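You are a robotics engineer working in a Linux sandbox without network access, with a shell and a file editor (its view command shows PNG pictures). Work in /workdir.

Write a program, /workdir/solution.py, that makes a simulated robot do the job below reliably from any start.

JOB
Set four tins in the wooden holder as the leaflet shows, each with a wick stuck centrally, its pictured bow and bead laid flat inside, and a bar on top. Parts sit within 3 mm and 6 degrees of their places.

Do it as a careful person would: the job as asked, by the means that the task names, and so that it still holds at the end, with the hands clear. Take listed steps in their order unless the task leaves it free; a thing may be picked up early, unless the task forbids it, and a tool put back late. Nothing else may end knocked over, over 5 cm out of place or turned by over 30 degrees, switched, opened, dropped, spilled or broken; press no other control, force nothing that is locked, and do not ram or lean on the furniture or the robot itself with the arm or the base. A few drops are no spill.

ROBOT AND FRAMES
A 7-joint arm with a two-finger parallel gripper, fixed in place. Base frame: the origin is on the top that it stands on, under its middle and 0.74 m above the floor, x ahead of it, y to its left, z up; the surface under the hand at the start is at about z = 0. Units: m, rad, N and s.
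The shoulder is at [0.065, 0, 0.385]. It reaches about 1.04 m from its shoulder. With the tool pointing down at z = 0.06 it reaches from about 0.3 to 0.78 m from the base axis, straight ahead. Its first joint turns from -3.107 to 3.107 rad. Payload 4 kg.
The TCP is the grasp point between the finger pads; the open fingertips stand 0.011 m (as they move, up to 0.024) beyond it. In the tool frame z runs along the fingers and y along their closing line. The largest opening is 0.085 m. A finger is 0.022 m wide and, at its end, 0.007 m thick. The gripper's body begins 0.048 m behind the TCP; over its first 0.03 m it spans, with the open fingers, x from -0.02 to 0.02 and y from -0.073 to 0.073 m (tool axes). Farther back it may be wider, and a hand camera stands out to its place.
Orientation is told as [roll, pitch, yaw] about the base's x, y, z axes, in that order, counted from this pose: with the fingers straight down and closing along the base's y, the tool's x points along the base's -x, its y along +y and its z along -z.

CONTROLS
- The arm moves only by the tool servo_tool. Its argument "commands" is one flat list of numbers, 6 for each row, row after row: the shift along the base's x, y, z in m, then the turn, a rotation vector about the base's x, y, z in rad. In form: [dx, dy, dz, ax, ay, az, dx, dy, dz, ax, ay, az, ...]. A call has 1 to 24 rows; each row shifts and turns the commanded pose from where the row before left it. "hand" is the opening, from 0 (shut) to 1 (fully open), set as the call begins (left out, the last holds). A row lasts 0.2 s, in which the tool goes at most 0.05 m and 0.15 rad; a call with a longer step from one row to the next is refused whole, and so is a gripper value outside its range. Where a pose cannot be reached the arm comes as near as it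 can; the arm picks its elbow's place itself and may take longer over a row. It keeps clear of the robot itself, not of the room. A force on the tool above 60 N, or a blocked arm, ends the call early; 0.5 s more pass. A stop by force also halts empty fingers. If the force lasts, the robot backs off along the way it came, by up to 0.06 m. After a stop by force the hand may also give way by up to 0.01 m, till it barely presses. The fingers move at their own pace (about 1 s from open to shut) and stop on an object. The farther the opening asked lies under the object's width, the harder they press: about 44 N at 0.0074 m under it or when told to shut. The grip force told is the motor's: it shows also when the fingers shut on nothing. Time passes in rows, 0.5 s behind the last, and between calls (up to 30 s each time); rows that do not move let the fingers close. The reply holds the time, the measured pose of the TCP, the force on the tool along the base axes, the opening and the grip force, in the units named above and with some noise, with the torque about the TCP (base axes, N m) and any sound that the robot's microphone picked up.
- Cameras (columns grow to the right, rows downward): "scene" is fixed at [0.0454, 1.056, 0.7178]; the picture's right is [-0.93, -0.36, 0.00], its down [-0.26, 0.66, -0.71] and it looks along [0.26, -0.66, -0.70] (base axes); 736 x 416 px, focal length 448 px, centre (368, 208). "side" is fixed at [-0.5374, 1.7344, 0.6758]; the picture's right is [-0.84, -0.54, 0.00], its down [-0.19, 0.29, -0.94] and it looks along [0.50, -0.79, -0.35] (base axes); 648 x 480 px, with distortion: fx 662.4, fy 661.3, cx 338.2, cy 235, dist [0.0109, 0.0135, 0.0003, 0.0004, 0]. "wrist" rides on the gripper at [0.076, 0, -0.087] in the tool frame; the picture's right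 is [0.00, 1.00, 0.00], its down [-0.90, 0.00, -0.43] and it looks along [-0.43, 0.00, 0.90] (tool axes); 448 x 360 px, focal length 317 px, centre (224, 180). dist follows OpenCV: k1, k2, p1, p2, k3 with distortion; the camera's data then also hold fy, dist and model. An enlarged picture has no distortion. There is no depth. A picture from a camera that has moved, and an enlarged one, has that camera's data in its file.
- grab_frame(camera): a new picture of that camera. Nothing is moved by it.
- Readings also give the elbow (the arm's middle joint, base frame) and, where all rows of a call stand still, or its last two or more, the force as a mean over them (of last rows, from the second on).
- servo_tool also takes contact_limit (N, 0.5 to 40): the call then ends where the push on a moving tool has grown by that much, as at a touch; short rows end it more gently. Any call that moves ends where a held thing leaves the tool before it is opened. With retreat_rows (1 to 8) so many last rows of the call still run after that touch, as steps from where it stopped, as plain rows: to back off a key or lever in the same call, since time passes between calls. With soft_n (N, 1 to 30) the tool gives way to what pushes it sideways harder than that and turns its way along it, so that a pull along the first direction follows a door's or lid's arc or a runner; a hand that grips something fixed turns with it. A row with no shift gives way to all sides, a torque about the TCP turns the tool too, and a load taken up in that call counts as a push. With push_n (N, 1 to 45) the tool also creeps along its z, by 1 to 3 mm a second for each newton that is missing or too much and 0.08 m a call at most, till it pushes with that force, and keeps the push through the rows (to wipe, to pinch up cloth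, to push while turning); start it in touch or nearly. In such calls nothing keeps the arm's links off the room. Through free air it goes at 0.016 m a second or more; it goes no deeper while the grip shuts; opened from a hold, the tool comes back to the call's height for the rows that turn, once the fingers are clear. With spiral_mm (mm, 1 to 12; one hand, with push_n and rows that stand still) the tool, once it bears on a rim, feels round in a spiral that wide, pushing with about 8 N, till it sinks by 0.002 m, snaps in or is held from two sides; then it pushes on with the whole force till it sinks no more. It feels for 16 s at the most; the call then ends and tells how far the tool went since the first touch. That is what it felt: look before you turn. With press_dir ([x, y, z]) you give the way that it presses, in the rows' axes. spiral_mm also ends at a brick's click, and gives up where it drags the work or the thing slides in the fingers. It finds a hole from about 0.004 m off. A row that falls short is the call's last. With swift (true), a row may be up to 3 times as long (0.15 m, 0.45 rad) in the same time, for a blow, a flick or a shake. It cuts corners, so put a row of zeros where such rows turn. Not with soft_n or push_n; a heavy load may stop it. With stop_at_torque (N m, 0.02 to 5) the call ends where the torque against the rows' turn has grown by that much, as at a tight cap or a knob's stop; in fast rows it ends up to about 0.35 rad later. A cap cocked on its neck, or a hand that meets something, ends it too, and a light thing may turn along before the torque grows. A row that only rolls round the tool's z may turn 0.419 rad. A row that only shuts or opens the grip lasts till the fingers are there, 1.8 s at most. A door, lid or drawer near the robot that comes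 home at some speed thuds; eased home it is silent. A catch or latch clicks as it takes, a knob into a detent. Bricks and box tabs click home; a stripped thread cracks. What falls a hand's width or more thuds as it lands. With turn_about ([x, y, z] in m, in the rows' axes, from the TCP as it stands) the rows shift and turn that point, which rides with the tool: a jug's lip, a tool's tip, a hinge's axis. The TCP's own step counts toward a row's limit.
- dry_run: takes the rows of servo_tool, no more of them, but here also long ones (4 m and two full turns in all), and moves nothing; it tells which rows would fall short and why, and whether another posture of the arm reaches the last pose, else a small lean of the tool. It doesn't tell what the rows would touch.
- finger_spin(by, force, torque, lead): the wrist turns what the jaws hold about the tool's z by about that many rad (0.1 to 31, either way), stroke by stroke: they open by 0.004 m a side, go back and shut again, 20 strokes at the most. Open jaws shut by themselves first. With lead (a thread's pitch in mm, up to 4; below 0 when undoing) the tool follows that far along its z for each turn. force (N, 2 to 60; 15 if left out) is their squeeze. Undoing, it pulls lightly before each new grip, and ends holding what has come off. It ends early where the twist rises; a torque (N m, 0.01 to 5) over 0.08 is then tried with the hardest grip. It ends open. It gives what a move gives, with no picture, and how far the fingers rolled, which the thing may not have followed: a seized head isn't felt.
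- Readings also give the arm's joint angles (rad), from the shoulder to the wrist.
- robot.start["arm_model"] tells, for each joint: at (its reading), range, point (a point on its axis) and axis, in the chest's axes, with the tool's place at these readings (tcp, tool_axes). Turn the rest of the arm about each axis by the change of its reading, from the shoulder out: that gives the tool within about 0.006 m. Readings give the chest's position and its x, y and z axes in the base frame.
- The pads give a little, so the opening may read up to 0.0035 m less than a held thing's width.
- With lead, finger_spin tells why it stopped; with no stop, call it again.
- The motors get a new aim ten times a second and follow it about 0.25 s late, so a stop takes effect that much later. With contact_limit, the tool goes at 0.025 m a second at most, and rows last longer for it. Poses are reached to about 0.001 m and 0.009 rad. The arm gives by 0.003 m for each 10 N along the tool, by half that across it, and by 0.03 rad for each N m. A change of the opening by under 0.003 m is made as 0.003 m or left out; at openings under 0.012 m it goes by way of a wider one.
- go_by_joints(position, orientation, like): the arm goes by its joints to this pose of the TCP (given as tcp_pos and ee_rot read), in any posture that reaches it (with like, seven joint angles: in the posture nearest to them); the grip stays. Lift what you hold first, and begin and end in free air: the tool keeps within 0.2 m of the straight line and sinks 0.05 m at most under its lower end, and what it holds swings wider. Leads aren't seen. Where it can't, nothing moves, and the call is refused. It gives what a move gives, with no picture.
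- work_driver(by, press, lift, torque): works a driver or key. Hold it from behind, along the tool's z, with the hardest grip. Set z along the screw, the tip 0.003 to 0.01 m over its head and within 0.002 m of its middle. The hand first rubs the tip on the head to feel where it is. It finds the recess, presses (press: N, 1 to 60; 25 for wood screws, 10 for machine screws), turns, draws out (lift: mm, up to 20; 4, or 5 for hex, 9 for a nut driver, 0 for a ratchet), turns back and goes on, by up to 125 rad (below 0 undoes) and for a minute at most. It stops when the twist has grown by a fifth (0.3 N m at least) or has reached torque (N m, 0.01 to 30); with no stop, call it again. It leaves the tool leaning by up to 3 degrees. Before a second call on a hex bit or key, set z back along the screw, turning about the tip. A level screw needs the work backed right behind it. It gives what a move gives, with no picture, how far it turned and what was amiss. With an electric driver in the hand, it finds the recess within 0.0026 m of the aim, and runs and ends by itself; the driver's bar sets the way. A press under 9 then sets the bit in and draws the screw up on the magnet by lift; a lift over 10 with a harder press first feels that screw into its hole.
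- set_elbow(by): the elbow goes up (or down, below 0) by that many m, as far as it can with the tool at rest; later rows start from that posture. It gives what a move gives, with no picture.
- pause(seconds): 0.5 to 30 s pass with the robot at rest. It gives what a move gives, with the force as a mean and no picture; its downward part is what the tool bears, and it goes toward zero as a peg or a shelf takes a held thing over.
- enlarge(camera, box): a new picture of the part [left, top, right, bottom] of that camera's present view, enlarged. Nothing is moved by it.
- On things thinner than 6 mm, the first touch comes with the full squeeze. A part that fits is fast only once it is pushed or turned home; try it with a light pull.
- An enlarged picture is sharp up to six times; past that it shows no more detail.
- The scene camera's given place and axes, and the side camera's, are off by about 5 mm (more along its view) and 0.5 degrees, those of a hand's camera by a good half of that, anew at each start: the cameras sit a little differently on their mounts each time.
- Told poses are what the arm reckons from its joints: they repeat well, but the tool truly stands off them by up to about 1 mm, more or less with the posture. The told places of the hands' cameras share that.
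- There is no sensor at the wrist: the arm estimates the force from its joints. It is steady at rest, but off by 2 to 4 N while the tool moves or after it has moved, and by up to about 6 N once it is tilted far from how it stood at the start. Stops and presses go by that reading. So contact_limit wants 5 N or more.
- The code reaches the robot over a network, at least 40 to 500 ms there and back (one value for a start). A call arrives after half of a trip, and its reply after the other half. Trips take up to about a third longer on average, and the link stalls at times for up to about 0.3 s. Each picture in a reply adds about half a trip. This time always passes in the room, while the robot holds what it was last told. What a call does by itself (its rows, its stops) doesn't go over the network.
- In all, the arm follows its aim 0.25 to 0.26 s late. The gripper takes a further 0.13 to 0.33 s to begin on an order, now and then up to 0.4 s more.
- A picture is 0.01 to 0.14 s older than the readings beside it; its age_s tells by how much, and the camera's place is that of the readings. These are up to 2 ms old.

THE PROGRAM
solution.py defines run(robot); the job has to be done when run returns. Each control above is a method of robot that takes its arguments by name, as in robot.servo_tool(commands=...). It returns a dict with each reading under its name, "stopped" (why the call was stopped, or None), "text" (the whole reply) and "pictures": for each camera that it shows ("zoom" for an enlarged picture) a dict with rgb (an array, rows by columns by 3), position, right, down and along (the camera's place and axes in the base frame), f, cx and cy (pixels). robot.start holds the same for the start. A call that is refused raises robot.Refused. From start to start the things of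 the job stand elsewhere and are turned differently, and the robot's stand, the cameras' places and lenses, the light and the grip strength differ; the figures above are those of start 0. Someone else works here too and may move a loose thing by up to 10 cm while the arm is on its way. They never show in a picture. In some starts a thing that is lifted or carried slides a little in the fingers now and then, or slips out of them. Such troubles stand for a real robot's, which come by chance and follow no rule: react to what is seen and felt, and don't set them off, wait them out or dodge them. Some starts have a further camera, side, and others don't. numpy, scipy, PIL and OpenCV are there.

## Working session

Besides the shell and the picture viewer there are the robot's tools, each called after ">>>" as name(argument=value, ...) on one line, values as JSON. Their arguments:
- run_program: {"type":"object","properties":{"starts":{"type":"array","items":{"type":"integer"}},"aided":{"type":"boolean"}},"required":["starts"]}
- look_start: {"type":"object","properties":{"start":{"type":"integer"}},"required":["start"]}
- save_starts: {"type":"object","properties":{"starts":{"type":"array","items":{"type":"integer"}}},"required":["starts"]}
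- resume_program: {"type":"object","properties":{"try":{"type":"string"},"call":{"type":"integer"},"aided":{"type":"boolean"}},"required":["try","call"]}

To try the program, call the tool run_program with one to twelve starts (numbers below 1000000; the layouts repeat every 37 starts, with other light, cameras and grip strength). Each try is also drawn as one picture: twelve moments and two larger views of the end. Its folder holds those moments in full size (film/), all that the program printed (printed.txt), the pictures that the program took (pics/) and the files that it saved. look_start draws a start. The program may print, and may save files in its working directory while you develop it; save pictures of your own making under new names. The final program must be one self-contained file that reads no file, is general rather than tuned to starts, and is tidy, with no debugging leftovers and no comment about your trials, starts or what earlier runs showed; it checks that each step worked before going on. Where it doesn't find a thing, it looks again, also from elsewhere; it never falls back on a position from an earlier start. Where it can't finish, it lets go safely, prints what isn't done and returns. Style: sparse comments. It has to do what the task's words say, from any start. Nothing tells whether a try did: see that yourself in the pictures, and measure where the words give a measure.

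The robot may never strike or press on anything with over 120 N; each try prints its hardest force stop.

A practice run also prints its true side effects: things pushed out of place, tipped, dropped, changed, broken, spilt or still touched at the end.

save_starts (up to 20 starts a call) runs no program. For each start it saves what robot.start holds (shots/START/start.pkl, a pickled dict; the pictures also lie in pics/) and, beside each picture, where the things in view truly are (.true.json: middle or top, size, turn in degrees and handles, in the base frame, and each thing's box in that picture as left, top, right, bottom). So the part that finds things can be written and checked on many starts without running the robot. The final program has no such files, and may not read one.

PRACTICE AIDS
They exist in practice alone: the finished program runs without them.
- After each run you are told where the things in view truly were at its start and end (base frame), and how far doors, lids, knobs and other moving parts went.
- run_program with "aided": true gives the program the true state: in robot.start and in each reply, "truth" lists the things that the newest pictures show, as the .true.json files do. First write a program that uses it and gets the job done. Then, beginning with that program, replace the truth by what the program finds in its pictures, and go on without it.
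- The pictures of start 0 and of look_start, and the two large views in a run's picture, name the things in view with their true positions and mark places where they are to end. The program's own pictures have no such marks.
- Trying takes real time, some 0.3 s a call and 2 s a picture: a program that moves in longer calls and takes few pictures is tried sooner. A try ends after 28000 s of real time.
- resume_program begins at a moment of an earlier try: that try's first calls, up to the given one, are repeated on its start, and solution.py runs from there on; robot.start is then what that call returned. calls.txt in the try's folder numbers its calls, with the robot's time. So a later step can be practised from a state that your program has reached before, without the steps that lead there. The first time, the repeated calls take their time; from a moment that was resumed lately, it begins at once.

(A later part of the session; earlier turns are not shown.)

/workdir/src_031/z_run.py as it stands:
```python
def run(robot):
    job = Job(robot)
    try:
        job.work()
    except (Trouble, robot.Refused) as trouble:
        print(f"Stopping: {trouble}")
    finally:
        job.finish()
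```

```bash
cd /workdir && sed -n 1,470p src/g_job.py
```

```text
# ---------------------------------------------------------------- the job

# The places along the holder's x, from the middle of a pocket. A bow lies flat only when it is clear of the
# wick's tab, so the wick and the bow each give way by a part of what is allowed.
PLACE = {"tin": 0.0, "wick": 0.0, "bow": 0.00935, "bead": -0.0126, "bar": 0.0}
WICK_OUT, BOW_DROP, BOW_OUTMOST, BOW_CLEAR, BEAD_CLEAR = -0.0018, 0.0104, 0.0117, 0.0132, 0.0117
BAR_SEAT = TIN_H - 0.002
GOOD_FIT = {"tin": 0.55, "wick": 0.45, "bow": 0.55, "bead": 0.55, "bar": 0.4}


class Slid(Trouble):
    """The part is still held, but no longer as it was taken."""


class Gone(Trouble):
    """A part that was put in its place is not to be seen there."""

    def __init__(self, part):
        super().__init__(f"the {part.kind} is not in its place")
        self.part = part


class Job:
    def __init__(self, robot):
        self.robot, self.arm = robot, Arm(robot)
        self.mount = np.zeros(7)
        self.holder = self.world = None
        self.done = {kind: [None] * 4 for kind in ("tin", "wick", "bow", "bead", "bar")}
        self.play = np.zeros((4, 3))  # how far each tin stands off the middle of its pocket
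        self.held = self.grip = None
        self.ghosts, self.surveys = [], 0
        self.fetched, self.unchecked, self.setbacks = {}, set(), Counter()

    # ---- looking

    def picture(self):
        return View(self.robot.grab_frame(camera="wrist")["pictures"]["wrist"], self.arm.gap).mounted(self.mount)

    def enlarged(self, box):
        return self.robot.enlarge(camera="wrist", box=[int(round(x)) for x in box])["pictures"]["zoom"]

    def sharp_picture(self):
        h, w = self.robot.start["pictures"]["wrist"]["rgb"].shape[:2]
        tiles = [[self.enlarged([x, y, x + w / 2, y + h / 2]) for x in (0, w / 2)] for y in (0, h / 2)]
        return View(stitch(tiles), self.arm.gap).mounted(self.mount)

    def close_up(self, point, half):
        lens = self.robot.start["pictures"]["wrist"]
        size = np.array(lens["rgb"].shape[1::-1], float)
        d = CAMERA_AXES @ (self.arm.pose.into(point) - CAMERA_AT) - self.mount[:3]
        reach = size / 2 * np.clip(2 * lens["f"] * half / d[2] / size[1], 1 / 6, 1)
        middle = np.clip([lens["cx"], lens["cy"]] + lens["f"] * d[:2] / d[2], reach, size - reach)
        return View(self.enlarged([*(middle - reach), *(middle + reach)]), self.arm.gap).mounted(self.mount)

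    def refit(self, part, views, **options):
        if part.kind == "wick":
            return fit_wick(views, part, **options)
        if part.kind in ("bow", "bead"):
            return fit_trinket(views, part, self.world.palette, self.world.of("wick"))
        if part.kind == "bar":
            return fit_bar(views, part) if part.flat else self.world.grounded(fit_loose_bar(views, part))
        return fit_tin(views, part)

    def look_at(self, part, **options):
        """The part as the hand's camera shows it from where the hand is."""
        view = self.close_up(part.middle, {"tin": 0.038, "wick": 0.034, "bar": 0.046}.get(part.kind, 0.02))
        if self.held and self.held.kind != part.kind:
            view.hide(hull_points(self.in_hand()))
        if part.kind == "wick":
            options = {"lift": 0.0003, "held": self.held is not None, **options}
        return self.refit(part, [view], **options)

    def go_look(self, point, slants, unlike=()):
        """Takes the camera to the handiest place over a point; gives the level part of its line of sight."""
        clearance, options = self.world.obstacles(), []
        for (rank, slant), side in itertools.product(enumerate(np.radians(slants)), all_round()):
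            pose, way = camera_pose(point, 0.205, side, slant), np.sin(slant) * unit(side)
            if within_reach(pose):
                likeness = sum(3 * ramp(np.linalg.norm(way - other), 0.55, 0.1) for other in unlike)
                options.append((strain(pose) + 0.15 * abs(pose.twist - self.arm.twist) + 0.2 * rank + likeness, pose, way))
        for _, pose, way in sorted(options, key=lambda option: option[0]):
            if clearance(pose, self.arm.gap) > 0.012:
                self.travel(pose)
                return way
        raise Trouble("there is no place to look from")

    def look_round(self, point, half, count=2):
        """Close-ups of a place from several sides."""
        views, ways = [], []
        for _ in range(count):
            ways.append(self.go_look(point, (-25, 25, -15, 15, 0), ways))
            views.append(self.close_up(point, half))
        return views

    def inspect(self, k):
        """Looks straight down at pocket k and measures what is in it against its label."""
        holder, tin, label = self.world.holder, self.done["tin"][k], self.world.holder.out(LABELS[k], HOLDER_TOP)
        self.arm.open_to(FULL_GAP)
        self.go_look(self.world.pocket(k) - 0.003 * unit(holder.yaw) * bool(self.done["bow"][k]), (0,))
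        view = self.close_up(label, 0.036)
        pixel = find_label(view, holder, k)
        if pixel is None:
            raise Trouble("a label is not where it was")
        off, view = view.ray_to(pixel, HOLDER_TOP) - label, self.close_up(tin.middle, 0.034)
        for kind in ("bar", "tin", "wick", "bow", "bead"):
            part, covered = self.done[kind][k] or self.stray(kind, k), self.done["bar"][k] is not None
            if not part or (covered and kind == "wick"):
                continue
            seen = self.measure(replace(part, foot=part.foot + off), self.close_up(part.middle, 0.05) if kind == "bar" else view, tin)
            if seen.score < GOOD_FIT[kind]:
                if part.placed and not (covered and kind in ("bow", "bead")):
                    raise Gone(part)
                part.flat = False
                continue
            if not part.placed:
                self.world.parts = [p for p in self.world.parts if p.kind != kind or apart(p.foot, seen.foot) > 0.012] + [part]
                part.placed, self.done[kind][k] = True, part
            shift = at_height(seen.foot - off - part.foot, 0.0)
            for rider in [p for p in self.contents(k) if p.kind != "bar"] if part is tin else [part]:
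                rider.foot = rider.foot + shift
            part.yaw, part.score, part.flat = seen.yaw, seen.score, seen.flat
            if kind == "bar":
                view.hide(hull_points(seen))
        self.play[k] = tin.foot - self.world.pocket(k)

    def stray(self, kind, k):
        """A part that was lost sight of on its way to or from pocket k, as it would lie there."""
        part = self.fetched.get((kind, k))
        if not part or part in self.world.parts or kind == "wick" or not self.done["wick"][k]:
            return None
        return replace(part, foot=self.aim(kind, k), yaw=self.world.holder.yaw + np.pi / 2 * (kind == "bar"), placed=False)

    def measure(self, part, view, tin):
        """A part of a pocket, from above; a bow or a bead is searched for all over the tin."""
        if part.kind == "wick":
            return fit_tip(view, part)
        seen = self.refit(part, [view])
        if seen.score < 0.75 and part.kind in ("bow", "bead"):
            seen = max(seen, self.refit(spot_near(view, tin.foot, FLOOR_R, part, self.world.palette), [view]), key=lambda fit: fit.score)
        return replace(seen, flat=part.kind != "bead" or sees_through(view, seen))

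    def overview(self, holder):
        """Pictures of the bench round the holder from well above everything; each call takes others."""
        arm, views = self.arm, []
        arm.open_to(FULL_GAP)
        self.check(arm.shift(max(0.0, 0.31 - arm.pose.p[2]) * UP, 0.04))
        stand = np.vstack([shell(*STAND, 0.02), shell(*POLE, 0.02)])
        frame = Frame(holder.origin, holder.yaw + 0.3 * np.sin(2.0 * self.surveys))
        for row, y in enumerate((-0.32, -0.16, 0.0, 0.16, 0.31)):
            for x in (0.19, 0.0, -0.19)[::1 - 2 * (row % 2)]:
                options = []
                for side, slant in itertools.product(all_round(), np.radians([0, 10, -10, 20, -20, 30, -30])):
                    pose = camera_pose(frame.out([x, y]), 0.41 / np.cos(slant), side, slant)
                    pose = pose.moved(max(0.0, 0.285 - lowest(pose, body_boxes(arm.gap) + finger_boxes(arm.gap))) * UP)
                    over_bench = min(apart(pose.wrist + SHOULDER, p) for p in np.linspace(SHOULDER, holder.origin, 5)) < 0.3
                    if within_reach(pose) and over_bench and apart(pose.p, holder.origin) < 0.42:
                        habit = 0.15 * abs(pose.twist - 0.8 * np.sin(2.5 * self.surveys)) + 0.1 * abs(pose.twist - arm.twist)
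                        options.append((4 * abs(slant) + habit + ramp(arm_slopes(pose)[0], 0.22, 0.08), pose))
                for _, pose in sorted(options, key=lambda option: option[0]):
                    path = sweep(arm.pose, arm.twist, pose)
                    if all(box_gap(p.into(stand), body_boxes(arm.gap)) > 0.03 for p in path[len(path) // 3:]):
                        arm.follow(path)
                        arm.raise_elbow()
                        if arm.wound(0.9):
                            arm.unwind()
                        arm.rest(1)
                        views.append(self.sharp_picture())
                        break
        self.surveys += 1
        return views

    def find_the_holder(self):
        arm, picture = self.arm, self.robot.start["pictures"]["scene"]
        for swing in (0.4, -0.8, 0.0):
            holder, score = find_holder(View(picture), SHOULDER, 0.8, 0.004, np.radians(np.arange(0, 360, 4)))
            if score > 0.72:
                return holder
            self.check(arm.shift(max(0.0, 0.33 - arm.pose.p[2]) * UP, 0.04))
            aside = carried(arm.pose, Part("", SHOULDER), SHOULDER, swing)
            self.check(arm.follow(line(arm.pose, aside)))
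            picture = self.robot.grab_frame(camera="scene")["pictures"]["scene"]
        raise Trouble("the holder was not found")

    def first_look(self):
        """Finds the holder and calibrates the hand's camera on its labels; gives the pictures of the bench."""
        holder = self.find_the_holder()
        for retries in (2, 1, 0):
            views = self.overview(holder)
            matches = [find_holder(view, holder.origin, 0.04, 0.0015, holder.yaw + np.radians(quarter + np.arange(-6, 6.1, 1.5)))
                       for view in showing(views, holder.origin)[:3] for quarter in (0, 90, 180, 270)]
            holder = max([(holder, 0.0)] + matches, key=lambda match: match[1])[0]
            try:
                self.apply(*calibrate(views, holder), views)
                return views
            except Trouble:
                if not retries:
                    raise

    def get_bearings(self):
        """Maps the bench, with the calibration refined from near the holder."""
        views = self.first_look()
        self.world = World(views, self.holder)
        near, clearance = [], self.world.obstacles()
        for twist, slant, distance, aside in ((0, 0, 0.27, 0), (1.3, -0.35, 0.3, 0.03), (2.4, -0.05, 0.25, 0),
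                                              (1.2, 0.1, 0.36, -0.09), (0, -0.45, 0.3, 0), (-1.2, 0.1, 0.33, 0.09),
                                              (-2.4, -0.27, 0.28, 0), (-1.4, 0, 0.24, 0)):
            side = heading(self.holder.origin - SHOULDER) + twist
            pose = camera_pose(Frame(self.holder.origin, side).out([-0.02, aside], HOLDER_TOP), distance, side, slant)
            if within_reach(pose) and clearance(pose, FULL_GAP) > 0.02:
                self.travel(pose)
                near.append(self.picture())
        self.apply(*calibrate(views + near, self.holder), views)
        self.world.holder = self.holder
        self.world.map(views)
        self.take_stock(views)

    def apply(self, mount, holder, views):
        self.mount, self.holder, self.arm.level = mount, holder, mount[6]
        self.arm.note(self.arm.reply)
        for view in views:
            view.mounted(mount)

    def look_again(self):
        """Maps the bench anew. What is not where it was may have fallen there, any side up."""
        world, views = self.world, self.overview(self.holder)
        upright = [part for part in world.parts if part.flat]
        world.map(views)
        self.take_stock(views)
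        for part in world.parts:
            if part.kind in ("bow", "bead", "bar") and not part.placed:
                part.flat = part.flat and any(other.kind == part.kind and apart(other.foot, part.foot) < 0.002 for other in upright)

    def take_stock(self, views):
        """Lists anew all the parts that are not in their places."""
        world = self.world
        world.parts = [part for part in world.parts if part.placed]
        area, palette = world.area, world.palette

        def fitted(spots):
            spots = [replace(p, foot=at_height(p.foot, world.floor(p.foot))) for p in spots if not world.cluttered(p.foot)]
            return [self.refit(p, showing(views, p.foot + 0.01 * UP)[:4]) for p in spots[:150]]

        def keep(found, most=4):
            for part in sorted(found, key=lambda part: -part.score):
                others = world.of(part.kind)
                known, disproved = (sum(apart(part.middle, other.middle) < 0.009 for other in group) for group in (others, self.ghosts))
                if part.score > GOOD_FIT[part.kind] and len(others) < most and not known and disproved < 2:
                    world.parts.append(part)

        keep(fitted(spot_tins(views, area, palette)))
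        keep(fitted(spot_bars(views, area, palette, world.holder)))
        if len(world.of("wick")) < 4:
            keep([world.grounded(wick) for wick in fitted(spot_standing_wicks(views, area, palette)) if wick.score > 0.55])
        if len(world.of("wick")) < 4:
            keep([fit_lying_wick(showing(views, wick.middle)[:4], wick)
                  for wick in spot_lying_wicks(views, area, palette) if not world.cluttered(wick.middle)])
        keep(fitted(spot_trinkets(views, area, palette, world.holder)), most=12)

    # ---- moving

    def check(self, stopped):
        if stopped:
            raise Trouble(f"the arm was stopped: {stopped}")

    def load(self):
        if self.held is None:
            return []
        local = self.grip.pose.into(np.vstack([body_points(self.held), self.held.foot]))
        return [(local.min(0), local.max(0))]

    def fly(self, goal):
        """Goes to a pose no higher than the things on the way demand."""
        arm, load, clearance = self.arm, self.load(), self.world.obstacles([self.held], berth=0.008)
        for height in np.arange(min(arm.pose.p[2], goal.p[2], 0.33), 0.34, 0.012):
            up, over = arm.pose.above(height), goal.above(height)
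            if all(clearance(pose, arm.gap, load) > 0.007 and lowest(pose, finger_boxes(arm.gap) + load) > 0.012
                   for steps in (1, 3) for pose in sweep(up, arm.twist, over, steps)):
                break
        self.check(arm.follow(line(arm.pose, up) + [up] + sweep(up, arm.twist, over) + [over] + line(over, goal)))
        arm.raise_elbow()

    def travel(self, goal):
        arm, bearing = self.arm, heading(self.world.holder.origin - SHOULDER)
        for _ in range(3):
            if arm.wound():
                self.fly(Pose(at_height(SHOULDER + 0.37 * unit(bearing), 0.2), tool_axes(bearing + np.clip(arm.twist, -2.5, 2.5))))
                self.check(arm.unwind())
            self.fly(goal)
            if arm.at(goal, 0.06, 0.3) and not arm.at(goal, 0.002, 0.015):
                self.check(arm.follow(line(arm.pose, goal)))
            if arm.at(goal, 0.005, 0.05) and not arm.wound():
                break
        if not arm.at(goal, 0.005, 0.05):
            raise Trouble("the arm did not reach its pose")

    def approach(self, goal, way, last=0.008):
        """Goes along `way` to `last` before a pose and lines up with it there."""
        before = goal.moved(-last * way)
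        self.check(self.arm.follow(line(self.arm.pose, before, 0.015)))
        self.check(self.arm.settle(before))

    def close_in(self, goal):
        """Goes down beside a pose and then sideways into it, to be exact along the holder's x."""
        arm, way = self.arm, -unit(self.world.holder.yaw)
        for _ in range(3):
            self.check(arm.shift(at_height(goal.p - 0.0016 * way - arm.pose.p, 0.0)))
            self.approach(goal.moved(-0.0016 * way), -UP, 0.0)
            self.check(arm.glide(goal, way))
            if abs((goal.p - arm.pose.p) @ way) < 0.00035:
                break

    def feel(self, by):
        """Goes on gently; tells whether that ended at a touch. A true touch stops the hand twice, or holds it back."""
        arm, way = self.arm, by / np.linalg.norm(by)
        goal, touch = arm.pose.p + by, None
        while arm.shift(by, 0.003, contact_limit=5):
            if self.held and not self.holding():
                raise Trouble(f"the {self.held.kind} slipped out")
            left = (goal - arm.pose.p) @ way
            if left < 0.0015 or (touch is not None and touch - left < 0.001):
                return True
            by, touch = left * way, left
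        left = (goal - arm.pose.p) @ way
        if left > 0.0016:
            self.check(arm.shift(-left * way))
        return left > 0.0016

    def holding(self):
        return abs(self.arm.gap - self.grip.width) < (0.0012 if self.grip.width < 0.01 else 0.0022)

    # ---- taking

    def aim(self, kind, k):
        """Where a part is to go in pocket k: halfway between what the pocket and what the tin ask for."""
        if kind == "tin":
            return self.world.pocket(k)
        tin = self.done["tin"][k]
        frame, floor = Frame(tin.foot - self.play[k] / 2, self.world.holder.yaw), tin.foot[2] + TIN_FLOOR
        if kind == "wick":
            return frame.out([WICK_OUT, 0], floor)
        x, y = frame.into(self.done["wick"][k].foot)
        if kind == "bar":
            return frame.out([0.8 * x, y], tin.foot[2] + BAR_SEAT)
        if kind == "bead":
            return frame.out([min(x - BEAD_CLEAR, -0.012), frame.into(tin.foot)[1]], floor)
        return frame.out([min(x + BOW_CLEAR, BOW_OUTMOST), y / 2], floor)

    def places(self, part, grip, k):
        """How the part may end in pocket k, as (foot, yaw)."""
        yaws = {"tin": all_round(), "bow": [0.0], "bar": [np.pi / 2, -np.pi / 2],
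                "wick": part.yaw - heading(grip.pose.axes[:, 0]) + np.array([np.pi / 2, -np.pi / 2]),
                "bead": [part.yaw - heading(grip.pose.p - part.foot)]}[part.kind]
        return [(self.aim(part.kind, k), self.world.holder.yaw + yaw) for yaw in yaws]

    def best_pose(self, part, grip, places, skip=()):
        """The easiest of the poses that bring the part to one of the places, with its cost and place."""
        clearance, best = self.world.obstacles([part, *skip]), (np.inf, None, None)
        poses = [(carried(grip.pose, part, *place), place) for place in places]
        for pose, place in sorted(poses, key=lambda option: strain(option[0])):
            if strain(pose) < best[0] and within_reach(pose) and within_reach(pose.moved(0.06 * UP)):
                rises = (0.012, 0.03) if part.kind != "tin" and self.world.on_holder(place[0]) else (0, 0.025)
                cost = strain(pose) + risk(min(clearance(pose.moved(rise * UP), grip.wide) for rise in rises))
                best = min(best, (cost, pose, place), key=lambda option: option[0])
        return best

    def sight(self, k):
        """Looks at the tin of pocket k from where the hand is; what is in the tin goes with it."""
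        tin = self.done["tin"][k]
        before = tin.foot
        self.update(tin, self.look_at(tin))
        for part in self.contents(k)[1:]:
            part.foot = part.foot + tin.foot - before
        return tin

    def contents(self, k):
        return [parts[k] for parts in self.done.values() if parts[k]]

    def plan(self, parts, k):
        """The part and grip that promise the safest way to pocket k; with k None, to anywhere."""
        options = [(grip.cost + strain(grip.pose) + (0 if grip.direct else 2), part, grip)
                   for part in parts for grip in GRIPS[part.kind](part, self.world)
                   if within_reach(grip.pose) and within_reach(grip.hover)]
        clearances, rated = {part: self.world.obstacles([part]) for part in parts}, []
        for cost, part, grip in sorted(options, key=lambda option: option[0]):
            if len(rated) >= 4 and cost > sorted(option[0] for option in rated)[3]:
                break
            lifted = 0.004 * (part.lying and not grip.rights)
            cost += risk(min(clearances[part](grip.pose.backed(back), grip.wide) for back in (lifted, 0.02, 0.04, 0.065)))
            if grip.direct and k is not None:
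                placing = self.best_pose(part, grip, self.places(part, grip, k), self.contents(k))[0]
                grip.direct = placing < 4
                cost += placing if grip.direct else 2
            rated.append((cost, part, grip))
        for cost, part, grip in sorted(rated, key=lambda option: option[0])[:12]:
            if cost < 14 and self.arm.can_follow(sweep(self.arm.pose, self.arm.twist, grip.hover)[::2] + [grip.hover, grip.pose]):
                return part, grip
        raise Trouble(f"there is no way to take a {parts[0].kind}")

    def update(self, part, seen):
        if seen.score < GOOD_FIT[part.kind]:
            self.ghosts.append(replace(part))
            raise Trouble(f"a {part.kind} is not where it was")
        part.foot, part.yaw, part.axis, part.score, part.flat = seen.foot, seen.yaw, seen.axis, seen.score, seen.flat

    def take(self, parts, k):
        arm = self.arm
        part, grip = self.plan(parts, k)
        if part.lying:
            self.update(part, fit_lying_wick(self.look_round(part.middle, 0.06), part))
            part, grip = self.plan([part], k)
        for _ in range(3):
            arm.open_to(grip.wide)
            self.travel(grip.hover)
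            if not part.flat and part.kind != "bead":
                break
            planned = replace(part)
            self.update(part, self.look_at(part))
            grip.pose = carried(grip.pose, planned, at_height(part.foot, planned.foot[2]), part.yaw)
            if apart(part.foot, planned.foot) < 0.003 and abs(wrap(part.yaw - planned.yaw)) < 0.12:
                break
            part, grip = self.plan([part], k)
        else:
            raise Trouble(f"a {part.kind} does not hold still")
        way = grip.pose.axes[:, 2]
        self.approach(grip.pose, way, {"tin": 0.02, "wick": 0.012 if part.lying else 0.026}.get(part.kind, 0.014))
        touched = self.feel(grip.pose.p - arm.pose.p)
        if part.lying and grip.pose.into(part.middle)[2] > 0 and not touched and lowest(grip.pose, finger_boxes(0.0023)) < self.world.floor(part.middle) + 0.001:
            touched = self.feel(-0.002 * UP)
        if touched and arm.pose.p[2] - grip.pose.p[2] > 0.003:
            arm.shift(-0.05 * way)
            raise Trouble(f"something is in the way of a {part.kind}")
        self.check(arm.shift(0.0005 * UP) if touched else arm.settle(grip.pose))
        arm.open_to(grip.squeeze)
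        arm.rest(2)
        self.held, self.grip = part, grip
        if not self.holding():
            self.let_go()
            raise Trouble(f"the grip on a {part.kind} failed")
        grip.pose = arm.pose
        if part.kind == "wick" and not part.lying and part.foot[2] == POCKET_FLOOR:
            # Near the pocket's wall the tab would catch under it.
            inward = min((self.world.pocket(k) - part.foot for k in range(4)), key=np.linalg.norm)
            self.check(arm.shift(normal(inward) * max(0.0, np.linalg.norm(inward) - 0.012), 0.003))
        self.check(arm.shift(0.012 * UP, 0.006))
        self.check(arm.shift(-0.03 * way, 0.015))
        if not self.holding():
            raise Trouble(f"the {part.kind} slipped out")

    def in_hand(self):
        """Where the held part would be if it had stayed as it was taken."""
        part, spin = self.held, self.arm.pose.axes @ self.grip.pose.axes.T
        return replace(part, foot=self.arm.pose.out(self.grip.pose.into(part.foot)), axis=spin @ part.axis,
                       yaw=heading(spin @ unit(part.yaw)))

    def line_up(self, foot, yaw=None):
        """Looks at the held part; gives the pose that brings it to its place."""
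        expected = self.in_hand()
        seen = self.look_at(expected)
        if not self.holding():
            raise Trouble(f"the {seen.kind} slipped out")
        slack = 0.002 if seen.kind in ("bow", "bead") else 0.004
        if seen.score < 0.8 * GOOD_FIT[seen.kind] or apart(seen.foot, expected.foot) > slack:
            raise Slid(f"the {seen.kind} has slid in the fingers")
        return carried(self.arm.pose, replace(seen, foot=at_height(seen.foot, expected.foot[2])), foot,
                       seen.yaw if yaw is None else yaw)

    def release(self, by):
        """Opens the fingers by so much, and by more if they stay on the part."""
        arm, before = self.arm, self.arm.gap
        self.held = None
```

```bash
cd /workdir && sed -n 471,910p src/g_job.py; cat src/z_run.py
```

```text
        for extra in (0.0, 0.0015, 0.003):
            arm.open_to(before + by + extra)
            arm.rest(1)
            if arm.gap > min(before + 0.002, FULL_GAP - 0.001):
                break

    def let_go(self, by=None):
        self.release(by or max(self.grip.wide - self.grip.width, 0.005))
        self.check(self.arm.shift(-0.065 * self.arm.pose.axes[:, 2], 0.012))

    # ---- putting down

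    def free_spots(self, part):
        """Bare places on the bench with room all round, the handiest first."""
        world = self.world
        spots = world.holder.out(lattice((-0.3, -0.3), (0.3, 0.3), 0.02))
        taken = np.vstack([world.fixtures, world.furniture] + [body_points(p) for p in world.parts if p is not part])
        room = cKDTree(taken[:, :2]).query(spots[:, :2])[0] - (0.01 if part.kind == "bead" else 0.03)
        out = np.linalg.norm((spots - SHOULDER)[:, :2], axis=1)
        costs = (4 * ramp(room, 0.07 if part.lying else 0.045, 0.01) + 10 * np.maximum(abs(out - 0.47) - 0.1, 0)
                 + 2 * np.linalg.norm(spots - part.foot, axis=1) + np.linalg.norm(spots - world.holder.origin, axis=1))
        return [spots[k] for k in np.argsort(costs) if room[k] > 0.012 and not world.cluttered(spots[k])
                and world.floor(spots[k]) == 0]

    def park(self):
        """Sets the held part down on the bench, where it can be taken in a better grip."""
        arm, part, grip = self.arm, self.held, self.grip
        goal, height = part, 0.0
        if grip.rights:
            spin, pivot = righting(part), part.foot if part.lying else part.middle
            grip = replace(grip, pose=Pose(pivot + spin @ (grip.pose.p - pivot), spin @ grip.pose.axes))
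            goal = replace(part, axis=UP.copy())
            if not part.lying:
                under = min(lowest(grip.pose, finger_boxes(grip.width)), lowest(grip.pose, body_boxes(grip.wide)) - 0.004)
                height = max(0.001, part.foot[2] - under)
        elif part.lying:
            height = max(TAB_R, part.foot[2] - lowest(grip.pose, finger_boxes(grip.width)))
        best = (np.inf, None, None)
        for rank, spot in enumerate(self.free_spots(part)[:40:3]):
            places = [(at_height(spot - goal.lying * WICK_H / 2 * unit(a), height + 0.0007), a) for a in all_round(12)]
            if goal.lying or (part.kind in ("bow", "bar") and not grip.rights):
                places = [place for place in places if self.handy(replace(goal, foot=place[0], yaw=place[1]))]
            cost, pose, place = self.best_pose(goal, grip, places, [part])
            best = min(best, (cost + 0.05 * rank, pose, place), key=lambda option: option[0])
            if best[0] < 0.3 + 0.05 * rank:
                break
        if best[0] > 4:
            raise Trouble(f"there is no room to set a {part.kind} down")
        _, pose, (foot, yaw) = best
        self.travel(pose.moved(0.025 * UP))
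        self.approach(pose, -UP, 0.01)
        self.feel(pose.p - (0.003 if part.kind == "bead" else 0) * UP - arm.pose.p)
        part.flat = part.flat and part.kind != "bead"
        if goal.lying:
            part.foot, part.yaw, part.axis = at_height(foot, TAB_R), yaw, np.cos(0.12) * unit(yaw) - np.sin(0.12) * UP
        else:
            tumble = 0.022 * (part.kind == "bow" and grip.rights)
            part.foot, part.yaw, part.axis = at_height(foot + tumble * unit(yaw), 0.0), yaw, UP.copy()
        self.let_go()

    def handy(self, part):
        """Whether a part that lay so could be taken in the grip that it needs next."""
        if part.lying:
            part = replace(part, foot=at_height(part.foot, TAB_R), axis=np.cos(0.12) * unit(part.yaw) - np.sin(0.12) * UP)
        clearance = self.world.obstacles([self.held])
        return any((grip.direct or grip.rights) and within_reach(grip.pose) and within_reach(grip.hover)
                   and strain(grip.pose) < (0.3 if part.flat else 0.9)
                   and min(clearance(p, grip.wide) for p in (grip.pose, grip.hover)) > 0.004
                   for grip in GRIPS[part.kind](part, self.world))

    def carry_over(self, k, rise):
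        """Brings the held part above its place in pocket k; gives that place."""
        _, pose, place = self.best_pose(self.held, self.grip, self.places(self.held, self.grip, k), self.contents(k))
        if pose is None:
            raise Slid(f"the {self.held.kind} cannot reach its place in this grip")
        self.travel(pose.moved(rise * UP))
        return place

    def touch_down(self, k):
        """Sets the held wick on the tin's floor until it is seen to stand in its place there."""
        arm = self.arm
        self.sight(k)
        goal = self.line_up(self.aim("wick", k))
        for attempt in range(5):
            self.close_in(goal.moved(0.003 * UP))
            if not self.feel(-0.009 * UP) or abs(arm.pose.p[2] - goal.p[2]) > 0.005:
                raise Slid("the wick does not meet the tin's floor where it should")
            self.sight(k)
            aim = self.aim("wick", k)
            seen = self.look_at(replace(self.in_hand(), foot=at_height(self.in_hand().foot, aim[2])))
            if seen.score < 0.36:
                raise Slid("the wick has slid in the fingers")
            if inside(Frame(aim, self.world.holder.yaw).into(seen.foot), np.array([0.0004, 0.0009]) * (1 + attempt / 3)):
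                break
            goal = arm.pose.moved(at_height(aim - seen.foot, 0.0))
            if attempt < 4:
                self.check(arm.shift(0.002 * UP))
        return at_height(seen.foot, aim[2])

    def put_tin(self, k):
        arm = self.arm
        foot, _ = self.carry_over(k, 0.02)
        goal = self.line_up(foot)
        self.approach(goal, -UP, 0.011)
        self.feel(goal.p - 0.002 * UP - arm.pose.p)
        if arm.pose.p[2] > goal.p[2] + 0.003:
            raise Slid("the tin does not go into its pocket")
        self.let_go(0.01)
        return foot, 0.0

    def put_wick(self, k):
        self.carry_over(k, 0.035)
        for attempt in range(4):
            try:
                foot = self.touch_down(k)
            except Trouble:
                foot = at_height(self.in_hand().foot, self.aim("wick", k)[2])
                if not self.holding() or not self.lifts_tin(k):
                    raise
                break
            self.check(self.arm.shift(-(0.0015 + 0.0004 * attempt) * UP, 0.001))
            self.arm.rest(12)
            if self.lifts_tin(k):
                break
        else:
            raise Slid("the wick does not stick")
        self.let_go(0.012)
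        return foot, 0.0

    def lifts_tin(self, k):
        """Lifts the held wick a little; if the tin comes up with it, sets that down again."""
        arm, tin, low = self.arm, self.done["tin"][k], self.arm.pose
        self.check(arm.shift(0.011 * UP, 0.002))
        view, merits = [self.close_up(tin.middle, 0.042)], []
        for by in (arm.pose.p - low.p, 0.0):
            seen = fit_rim(view, replace(tin, foot=tin.foot + by), (0.002, 0.001))
            merits.append(seen.score - apart(seen.foot, tin.foot + by) / 0.005)
        if merits[0] > merits[1]:
            self.check(arm.shift(low.p + 0.0012 * UP - arm.pose.p, 0.002))
        return merits[0] > merits[1]

    def put_bow(self, k):
        """The fingers straddle the wick and drop the bow from as low as they fit into the tin."""
        arm = self.arm
        _, yaw = self.carry_over(k, 0.064)
        tin = self.sight(k)
        foot = Frame(tin.foot, yaw).out([BOW_DROP, 0], tin.foot[2] + TIN_FLOOR)
        goal = self.line_up(foot + 0.0095 * UP, yaw)
        self.approach(goal, -UP, 0.056)
        self.approach(goal, -UP, 0.018)
        if self.feel(goal.p - arm.pose.p) and arm.pose.p[2] > goal.p[2] + 0.004:
            raise Slid("the bow does not go into the tin")
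        for _ in range(3):
            self.release(0.003)
            arm.open_to(0.016)
            if arm.gap < 0.019:
                break
        self.check(arm.shift(0.065 * UP, 0.012))
        return foot, yaw

    def put_bead(self, k):
        """The fingers stay just above the bow. With the tin's wall close behind them, they open by the least they can."""
        arm = self.arm
        self.carry_over(k, 0.064)
        self.sight(k)
        foot = self.aim("bead", k)
        self.close_in(self.line_up(foot + 0.0034 * UP))
        if not self.holding():
            raise Trouble("the bead slipped out")
        self.release(0.004)
        self.check(arm.shift(0.012 * UP + 0.001 * unit(self.world.holder.yaw), 0.003))
        self.check(arm.shift(0.058 * UP, 0.012))
        return foot, 0.0

    def put_bar(self, k):
        """The least push on the tin would set its bead rolling, so the bar is let go just above the rim."""
        arm, wick = self.arm, self.done["wick"][k]
        _, yaw = self.carry_over(k, 0.042)
        self.sight(k)
        foot = self.aim("bar", k)
        goal = self.line_up(foot + 0.0022 * UP, yaw)
        self.close_in(goal.moved((wick.foot[2] + WICK_H + 0.001 - foot[2]) * UP))
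        if self.feel((goal.p[2] - arm.pose.p[2]) * UP) and arm.pose.p[2] > goal.p[2] + 0.003:
            self.check(arm.shift(0.035 * UP))
            raise Slid("the bar does not go over the wick")
        self.let_go(0.004)
        return foot, yaw

    # ---- checking and correcting

    def twist_off(self, part):
        """How far a part is turned from its place."""
        yaw = part.yaw - self.world.holder.yaw
        return {"bow": wrap(yaw), "bar": wrap(2 * yaw - np.pi) / 2}.get(part.kind, 0.0)

    def misfit(self, part, k):
        """The share of what is allowed that a part is off its place, by the pocket or by the tin."""
        if not part.flat:
            return np.inf
        place = self.done["tin"][k].foot + PLACE[part.kind] * unit(self.world.holder.yaw)
        off = max(apart(part.foot, place), apart(part.foot, place - self.play[k]))
        return max(np.hypot(off, 0.0013 * (part.kind == "bow")) / 0.003, abs(self.twist_off(part)) / np.radians(6))

    def bow_lies_well(self, k, strict):
        bow, wick = self.done["bow"][k], self.done["wick"][k]
        clear = apart(bow.foot, wick.foot) > min(BOW_CLEAR, apart(self.aim("bow", k), wick.foot)) - 0.00025
        return clear and self.misfit(bow, k) < (0.9 if strict else 0.97) and abs(self.twist_off(bow)) < np.radians(3.5 if strict else 4.5)

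    def handiest(self, poses):
        return min(poses, key=lambda pose: strain(pose) + 0.05 * abs(pose.twist - self.arm.twist) + 9 * (not within_reach(pose)))

    def drag(self, k):
        """Presses the fingertips on the bow, astride the wick, and draws it toward its place."""
        arm, bow, wick = self.arm, self.done["bow"][k], self.done["wick"][k]
        shift = at_height(self.aim("bow", k) - bow.foot, 0.0)
        way = shift / np.linalg.norm(shift)
        slips_off_tab = 0.0005 * (apart(bow.foot, wick.foot) < 0.0122 and shift @ way > 0.0012)
        shift, spin = way * min(0.004, shift @ way - slips_off_tab), np.clip(-self.twist_off(bow), -0.25, 0.25)
        along = heading(bow.foot + shift / 2 - wick.foot) - spin / 2
        spot = bow.foot + 0.0055 * unit(along) + (BOW_H - 0.0002) * UP
        start = self.handiest([pad_on(spot, tool_axes(along + flip), 0.0105, edge) for flip, edge in ((0, PAD_HALF), (np.pi, -PAD_HALF))])
        arm.open_to(0.0105)
        self.travel(start.moved(0.056 * UP))
        self.approach(start.moved(-0.001 * way), -UP, 0.004)
        self.check(arm.shift(0.0007 * way))
        if self.feel(-0.008 * UP):
            goal = carried(arm.pose, bow, bow.foot + shift, bow.yaw + spin)
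            self.check(arm.shift(-0.0009 * UP))
            halfway = Pose(at_height(goal.p - 0.5 * shift, arm.pose.p[2]), goal.axes)
            if abs(spin) > 0.02 or shift @ way > 0.002:
                self.check(arm.follow(line(arm.pose, halfway, 0.001)))
            self.check(arm.glide(goal, way))
            bow.foot, bow.yaw = bow.foot + shift, bow.yaw + spin
        self.check(arm.shift(0.06 * UP, 0.016))

    def centre(self, k):
        """Shuts the fingers on a tin's rim, which pushes it back to the middle of its pocket."""
        arm, tin, way = self.arm, self.done["tin"][k], unit(self.holder.yaw)
        spot = at_height(self.world.pocket(k), tin.foot[2] + TIN_H - 0.0005)
        start = self.handiest([pad_on(spot, tool_axes(self.holder.yaw + side), 0.057, back=0.009) for side in (np.pi / 2, -np.pi / 2)])
        arm.open_to(0.066)
        self.travel(start.moved(0.045 * UP))
        self.approach(start, -UP, 0.0)
        goal = self.look_at(tin).foot - self.play[k]
        for retries in (2, 1, 0):
            arm.open_to(0.055)
            arm.rest(2)
            miss = np.clip((goal - self.look_at(tin).foot) @ way, -0.0015, 0.0015)
            self.release(0.008)
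            if abs(miss) < 0.0003 or not retries:
                break
            self.close_in(arm.pose.moved(miss * way))
        self.check(arm.shift(0.05 * UP, 0.016))

    def roll(self, bead, by):
        """Rolls a bead along under the shut fingertips; tells whether there was room for that."""
        arm, top, clearance = self.arm, bead.foot + BEAD_H * UP, self.world.obstacles([bead])
        starts = [pad_on(top - by / 2, tool_axes(heading(by) + flip), 0.0) for flip in (0, np.pi)]
        starts = [pose for pose in starts if all(within_reach(p) and clearance(p, 0.0) > 0.003 for p in (pose, pose.moved(2 * by)))]
        if not starts or self.world.floor(bead.foot + by + 0.008 * normal(by)) != bead.foot[2]:
            return False
        start = self.handiest(starts)
        arm.open_to(0.0)
        self.travel(start.moved(0.02 * UP))
        self.approach(start, -UP, 0.004)
        self.feel(-0.008 * UP)
        self.check(arm.shift(-0.0006 * UP))
        self.check(arm.shift(2 * by, 0.002))
        self.check(arm.shift(0.003 * UP, 0.001))
        self.check(arm.shift(0.03 * UP))
        bead.foot = bead.foot + by
        return True

    def examine(self, part):
        """Measures a fallen bow, bead or bar from three sides, and sees which way up it lies; gives the pictures."""
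        world = self.world
        self.arm.open_to(FULL_GAP)
        for _ in range(2):
            expected = part.foot
            views = self.look_round(part.middle, {"bow": 0.03, "bead": 0.02, "bar": 0.05}[part.kind], 3)
            seen = self.refit(part, views)
            if seen.score < 0.75 and part.kind != "bar":
                seen = max(seen, self.refit(spot_near(views[0], expected, 0.035, part, world.palette), views), key=lambda fit: fit.score)
            self.update(part, seen)
            if apart(part.foot, expected) < (0.012 if part.kind == "bow" else 0.007):
                break
        if part.kind == "bow":
            part.flat = lies_face_up(views, part, world.palette, world.of("wick"))
        return views

    def stand_up(self, bead):
        """Rolls a bead until its hole is upright, as far as there is room for that."""
        top, was, heads, radius = UP, bead.foot, 0, BEAD_R - 0.0002
        for _ in range(12):
            views = self.examine(bead)
            bore = fit_bore([(view, self.refit(bead, [view]).middle) for view in views])
            heads += bore[2] < 0
            bead.flat = bore[2] > 0.98 or heads > 2  # its two mouths may look alike
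            if bead.flat:
                return
            top = turn(np.cross(UP, bead.foot - was) / radius) @ top
            top, was = -bore if bore[2] >= 0 and bore @ top < 0 else bore, bead.foot
            ways = all_round(8) if top[2] < -0.98 else [heading(top) + np.pi]
            if not any(self.roll(bead, 0.9 * radius * min(np.arccos(top[2]), 2.4) * unit(way)) for way in ways):
                return
        raise Trouble("a bead does not come upright")

    def withdraw(self, k, *kinds):
        """Counts these parts of pocket k as loose again."""
        for kind in kinds:
            if self.done[kind][k]:
                self.done[kind][k].placed, self.done[kind][k] = False, None

    def confirm(self, k):
        """Measures what is in pocket k. A tin or a bow is drawn into its place; a bead or a bar that is amiss is done anew."""
        self.inspect(k)
        wick, bow, bead, bar = (self.done[kind][k] for kind in ("wick", "bow", "bead", "bar"))
        if any(part and self.misfit(part, k) > most for part, most in ((wick, 1.0), (bow, 1.0), (bead, 0.97), (bar, 0.95))):
            self.withdraw(k, "bar" if bar else "bead")
        for attempt in range(0 if bead or bar else 9):
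            if abs(self.play[k] @ unit(self.holder.yaw)) > 0.00055 + 0.00005 * attempt:
                self.centre(k)
            elif bow and not self.bow_lies_well(k, attempt < 4):
                self.drag(k)
            else:
                break
            self.inspect(k)

    # ---- the steps

    def loose(self, kind, k):
        parts = self.world.of(kind, placed=False)
        if kind in ("bow", "bead"):
            inks = self.world.palette.inks[kind]

            def unlike(part, ink):
                return np.linalg.norm((part.tone - ink)[1:])

            parts = [part for part in parts if unlike(part, inks[k]) < min(0.45, 0.1 + min(unlike(part, ink) for ink in inks))]
        return parts

    def in_the_way(self, k):
        """The uppermost loose part in pocket k, or in or on its tin."""
        margin = -0.004 if self.done["tin"][k] else 0.005
        parts = [part for part in self.world.parts if not part.placed and part.kind != "tin"
                 and np.linalg.norm((body_points(part) - self.world.pocket(k))[:, :2], axis=1).min() < TIN_R + margin]
        return sorted(parts, key=lambda part: -part.foot[2])[:1]

    def unload(self):
        """Puts down what is still held and gets the hand clear; tells whether a part was set down in good order."""
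        arm = self.arm
        if self.held and self.holding():
            try:
                self.check(arm.shift(0.02 * UP))
                self.park()
                return True
            except Trouble:
                arm.shift(-max(0.0, lowest(arm.pose, finger_boxes(arm.gap) + self.load())) * UP, 0.004, contact_limit=5)
                arm.open_to(arm.gap + 0.004)
        if self.held:
            self.held.flat, self.held = False, None
        arm.shift(0.04 * UP)
        return False

    def put(self, kind, k):
        """Fetches a part for pocket k; tells whether it went there, or only to where it is handier."""
        blocking = self.in_the_way(k)
        parts = blocking or self.loose(kind, k)
        if not parts:
            raise Trouble(f"no {kind} was found")
        parts = [part for part in parts if part.flat] or parts[:1]
        if not parts[0].flat and parts[0].kind != "bead":
            self.examine(parts[0])
        elif not parts[0].flat and not blocking:
            self.stand_up(parts[0])
        ready = parts[0].flat and not blocking
        self.take(parts[:1] if kind == "bead" else parts, k if ready else None)
        part = self.held
        if part.kind == kind:
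            self.fetched[kind, k] = part
        if not ready or not self.grip.direct:
            self.park()
            if blocking and self.done["tin"][k]:
                self.unchecked.add(k)
            return False
        part.foot, part.yaw = getattr(self, "put_" + kind)(k)
        part.axis, part.placed, self.done[kind][k] = UP.copy(), True, part
        return True

    def step(self, kind, k):
        """Puts a part in its place, unless it is there, and checks its pocket."""
        try:
            if self.done[kind][k] or self.put(kind, k):
                self.unchecked.add(k)
                self.confirm(k)
                self.unchecked.discard(k)
        except Trouble as trouble:
            print(f"{kind} {k + 1}: {trouble}")
            self.setbacks[kind, k] += 1
            if self.setbacks[kind, k] >= 9:
                raise Trouble(f"{kind} {k + 1} could not be put in") from trouble
            if isinstance(trouble, Gone):
                self.withdraw(k, *list(self.done)[list(self.done).index(trouble.part.kind):])
            if self.done["tin"][k]:
                self.unchecked.add(k)
            if not self.unload():
                self.look_again()

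    def work(self):
        """Goes by the leaflet's order, and looks into each tin once more at the end."""
        tries, reviewed = Counter(), False
        while True:
            tasks = [(kind, k) for k in sorted(self.unchecked) for kind in list(self.done)[::-1] if self.done[kind][k]]
            tasks += [(kind, k) for kind, k in itertools.product(self.done, range(4)) if not self.done[kind][k]]
            if not tasks and reviewed:
                return
            if not tasks:
                self.unchecked, reviewed = set(range(4)), True
                continue
            tries[tasks[0]] += 1
            if tries[tasks[0]] > 30:
                raise Trouble(f"{tasks[0][0]} {tasks[0][1] + 1} does not come right")
            self.step(*tasks[0])

    def finish(self):
        self.unload()
        self.arm.shift(max(0.0, 0.2 - self.arm.pose.p[2]) * UP, 0.03)
        undone = [f"{kind} {k + 1}" for kind, parts in self.done.items() for k, part in enumerate(parts)
                  if not part or self.misfit(part, k) > 1]
        print("Not done: " + ", ".join(undone) if undone else "All four tins are ready.")


def run(robot):
    job = Job(robot)
    try:
        job.get_bearings()
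        job.work()
    except (Trouble, robot.Refused) as trouble:
        print(f"Stopping: {trouble}")
    finally:
        job.finish()
```

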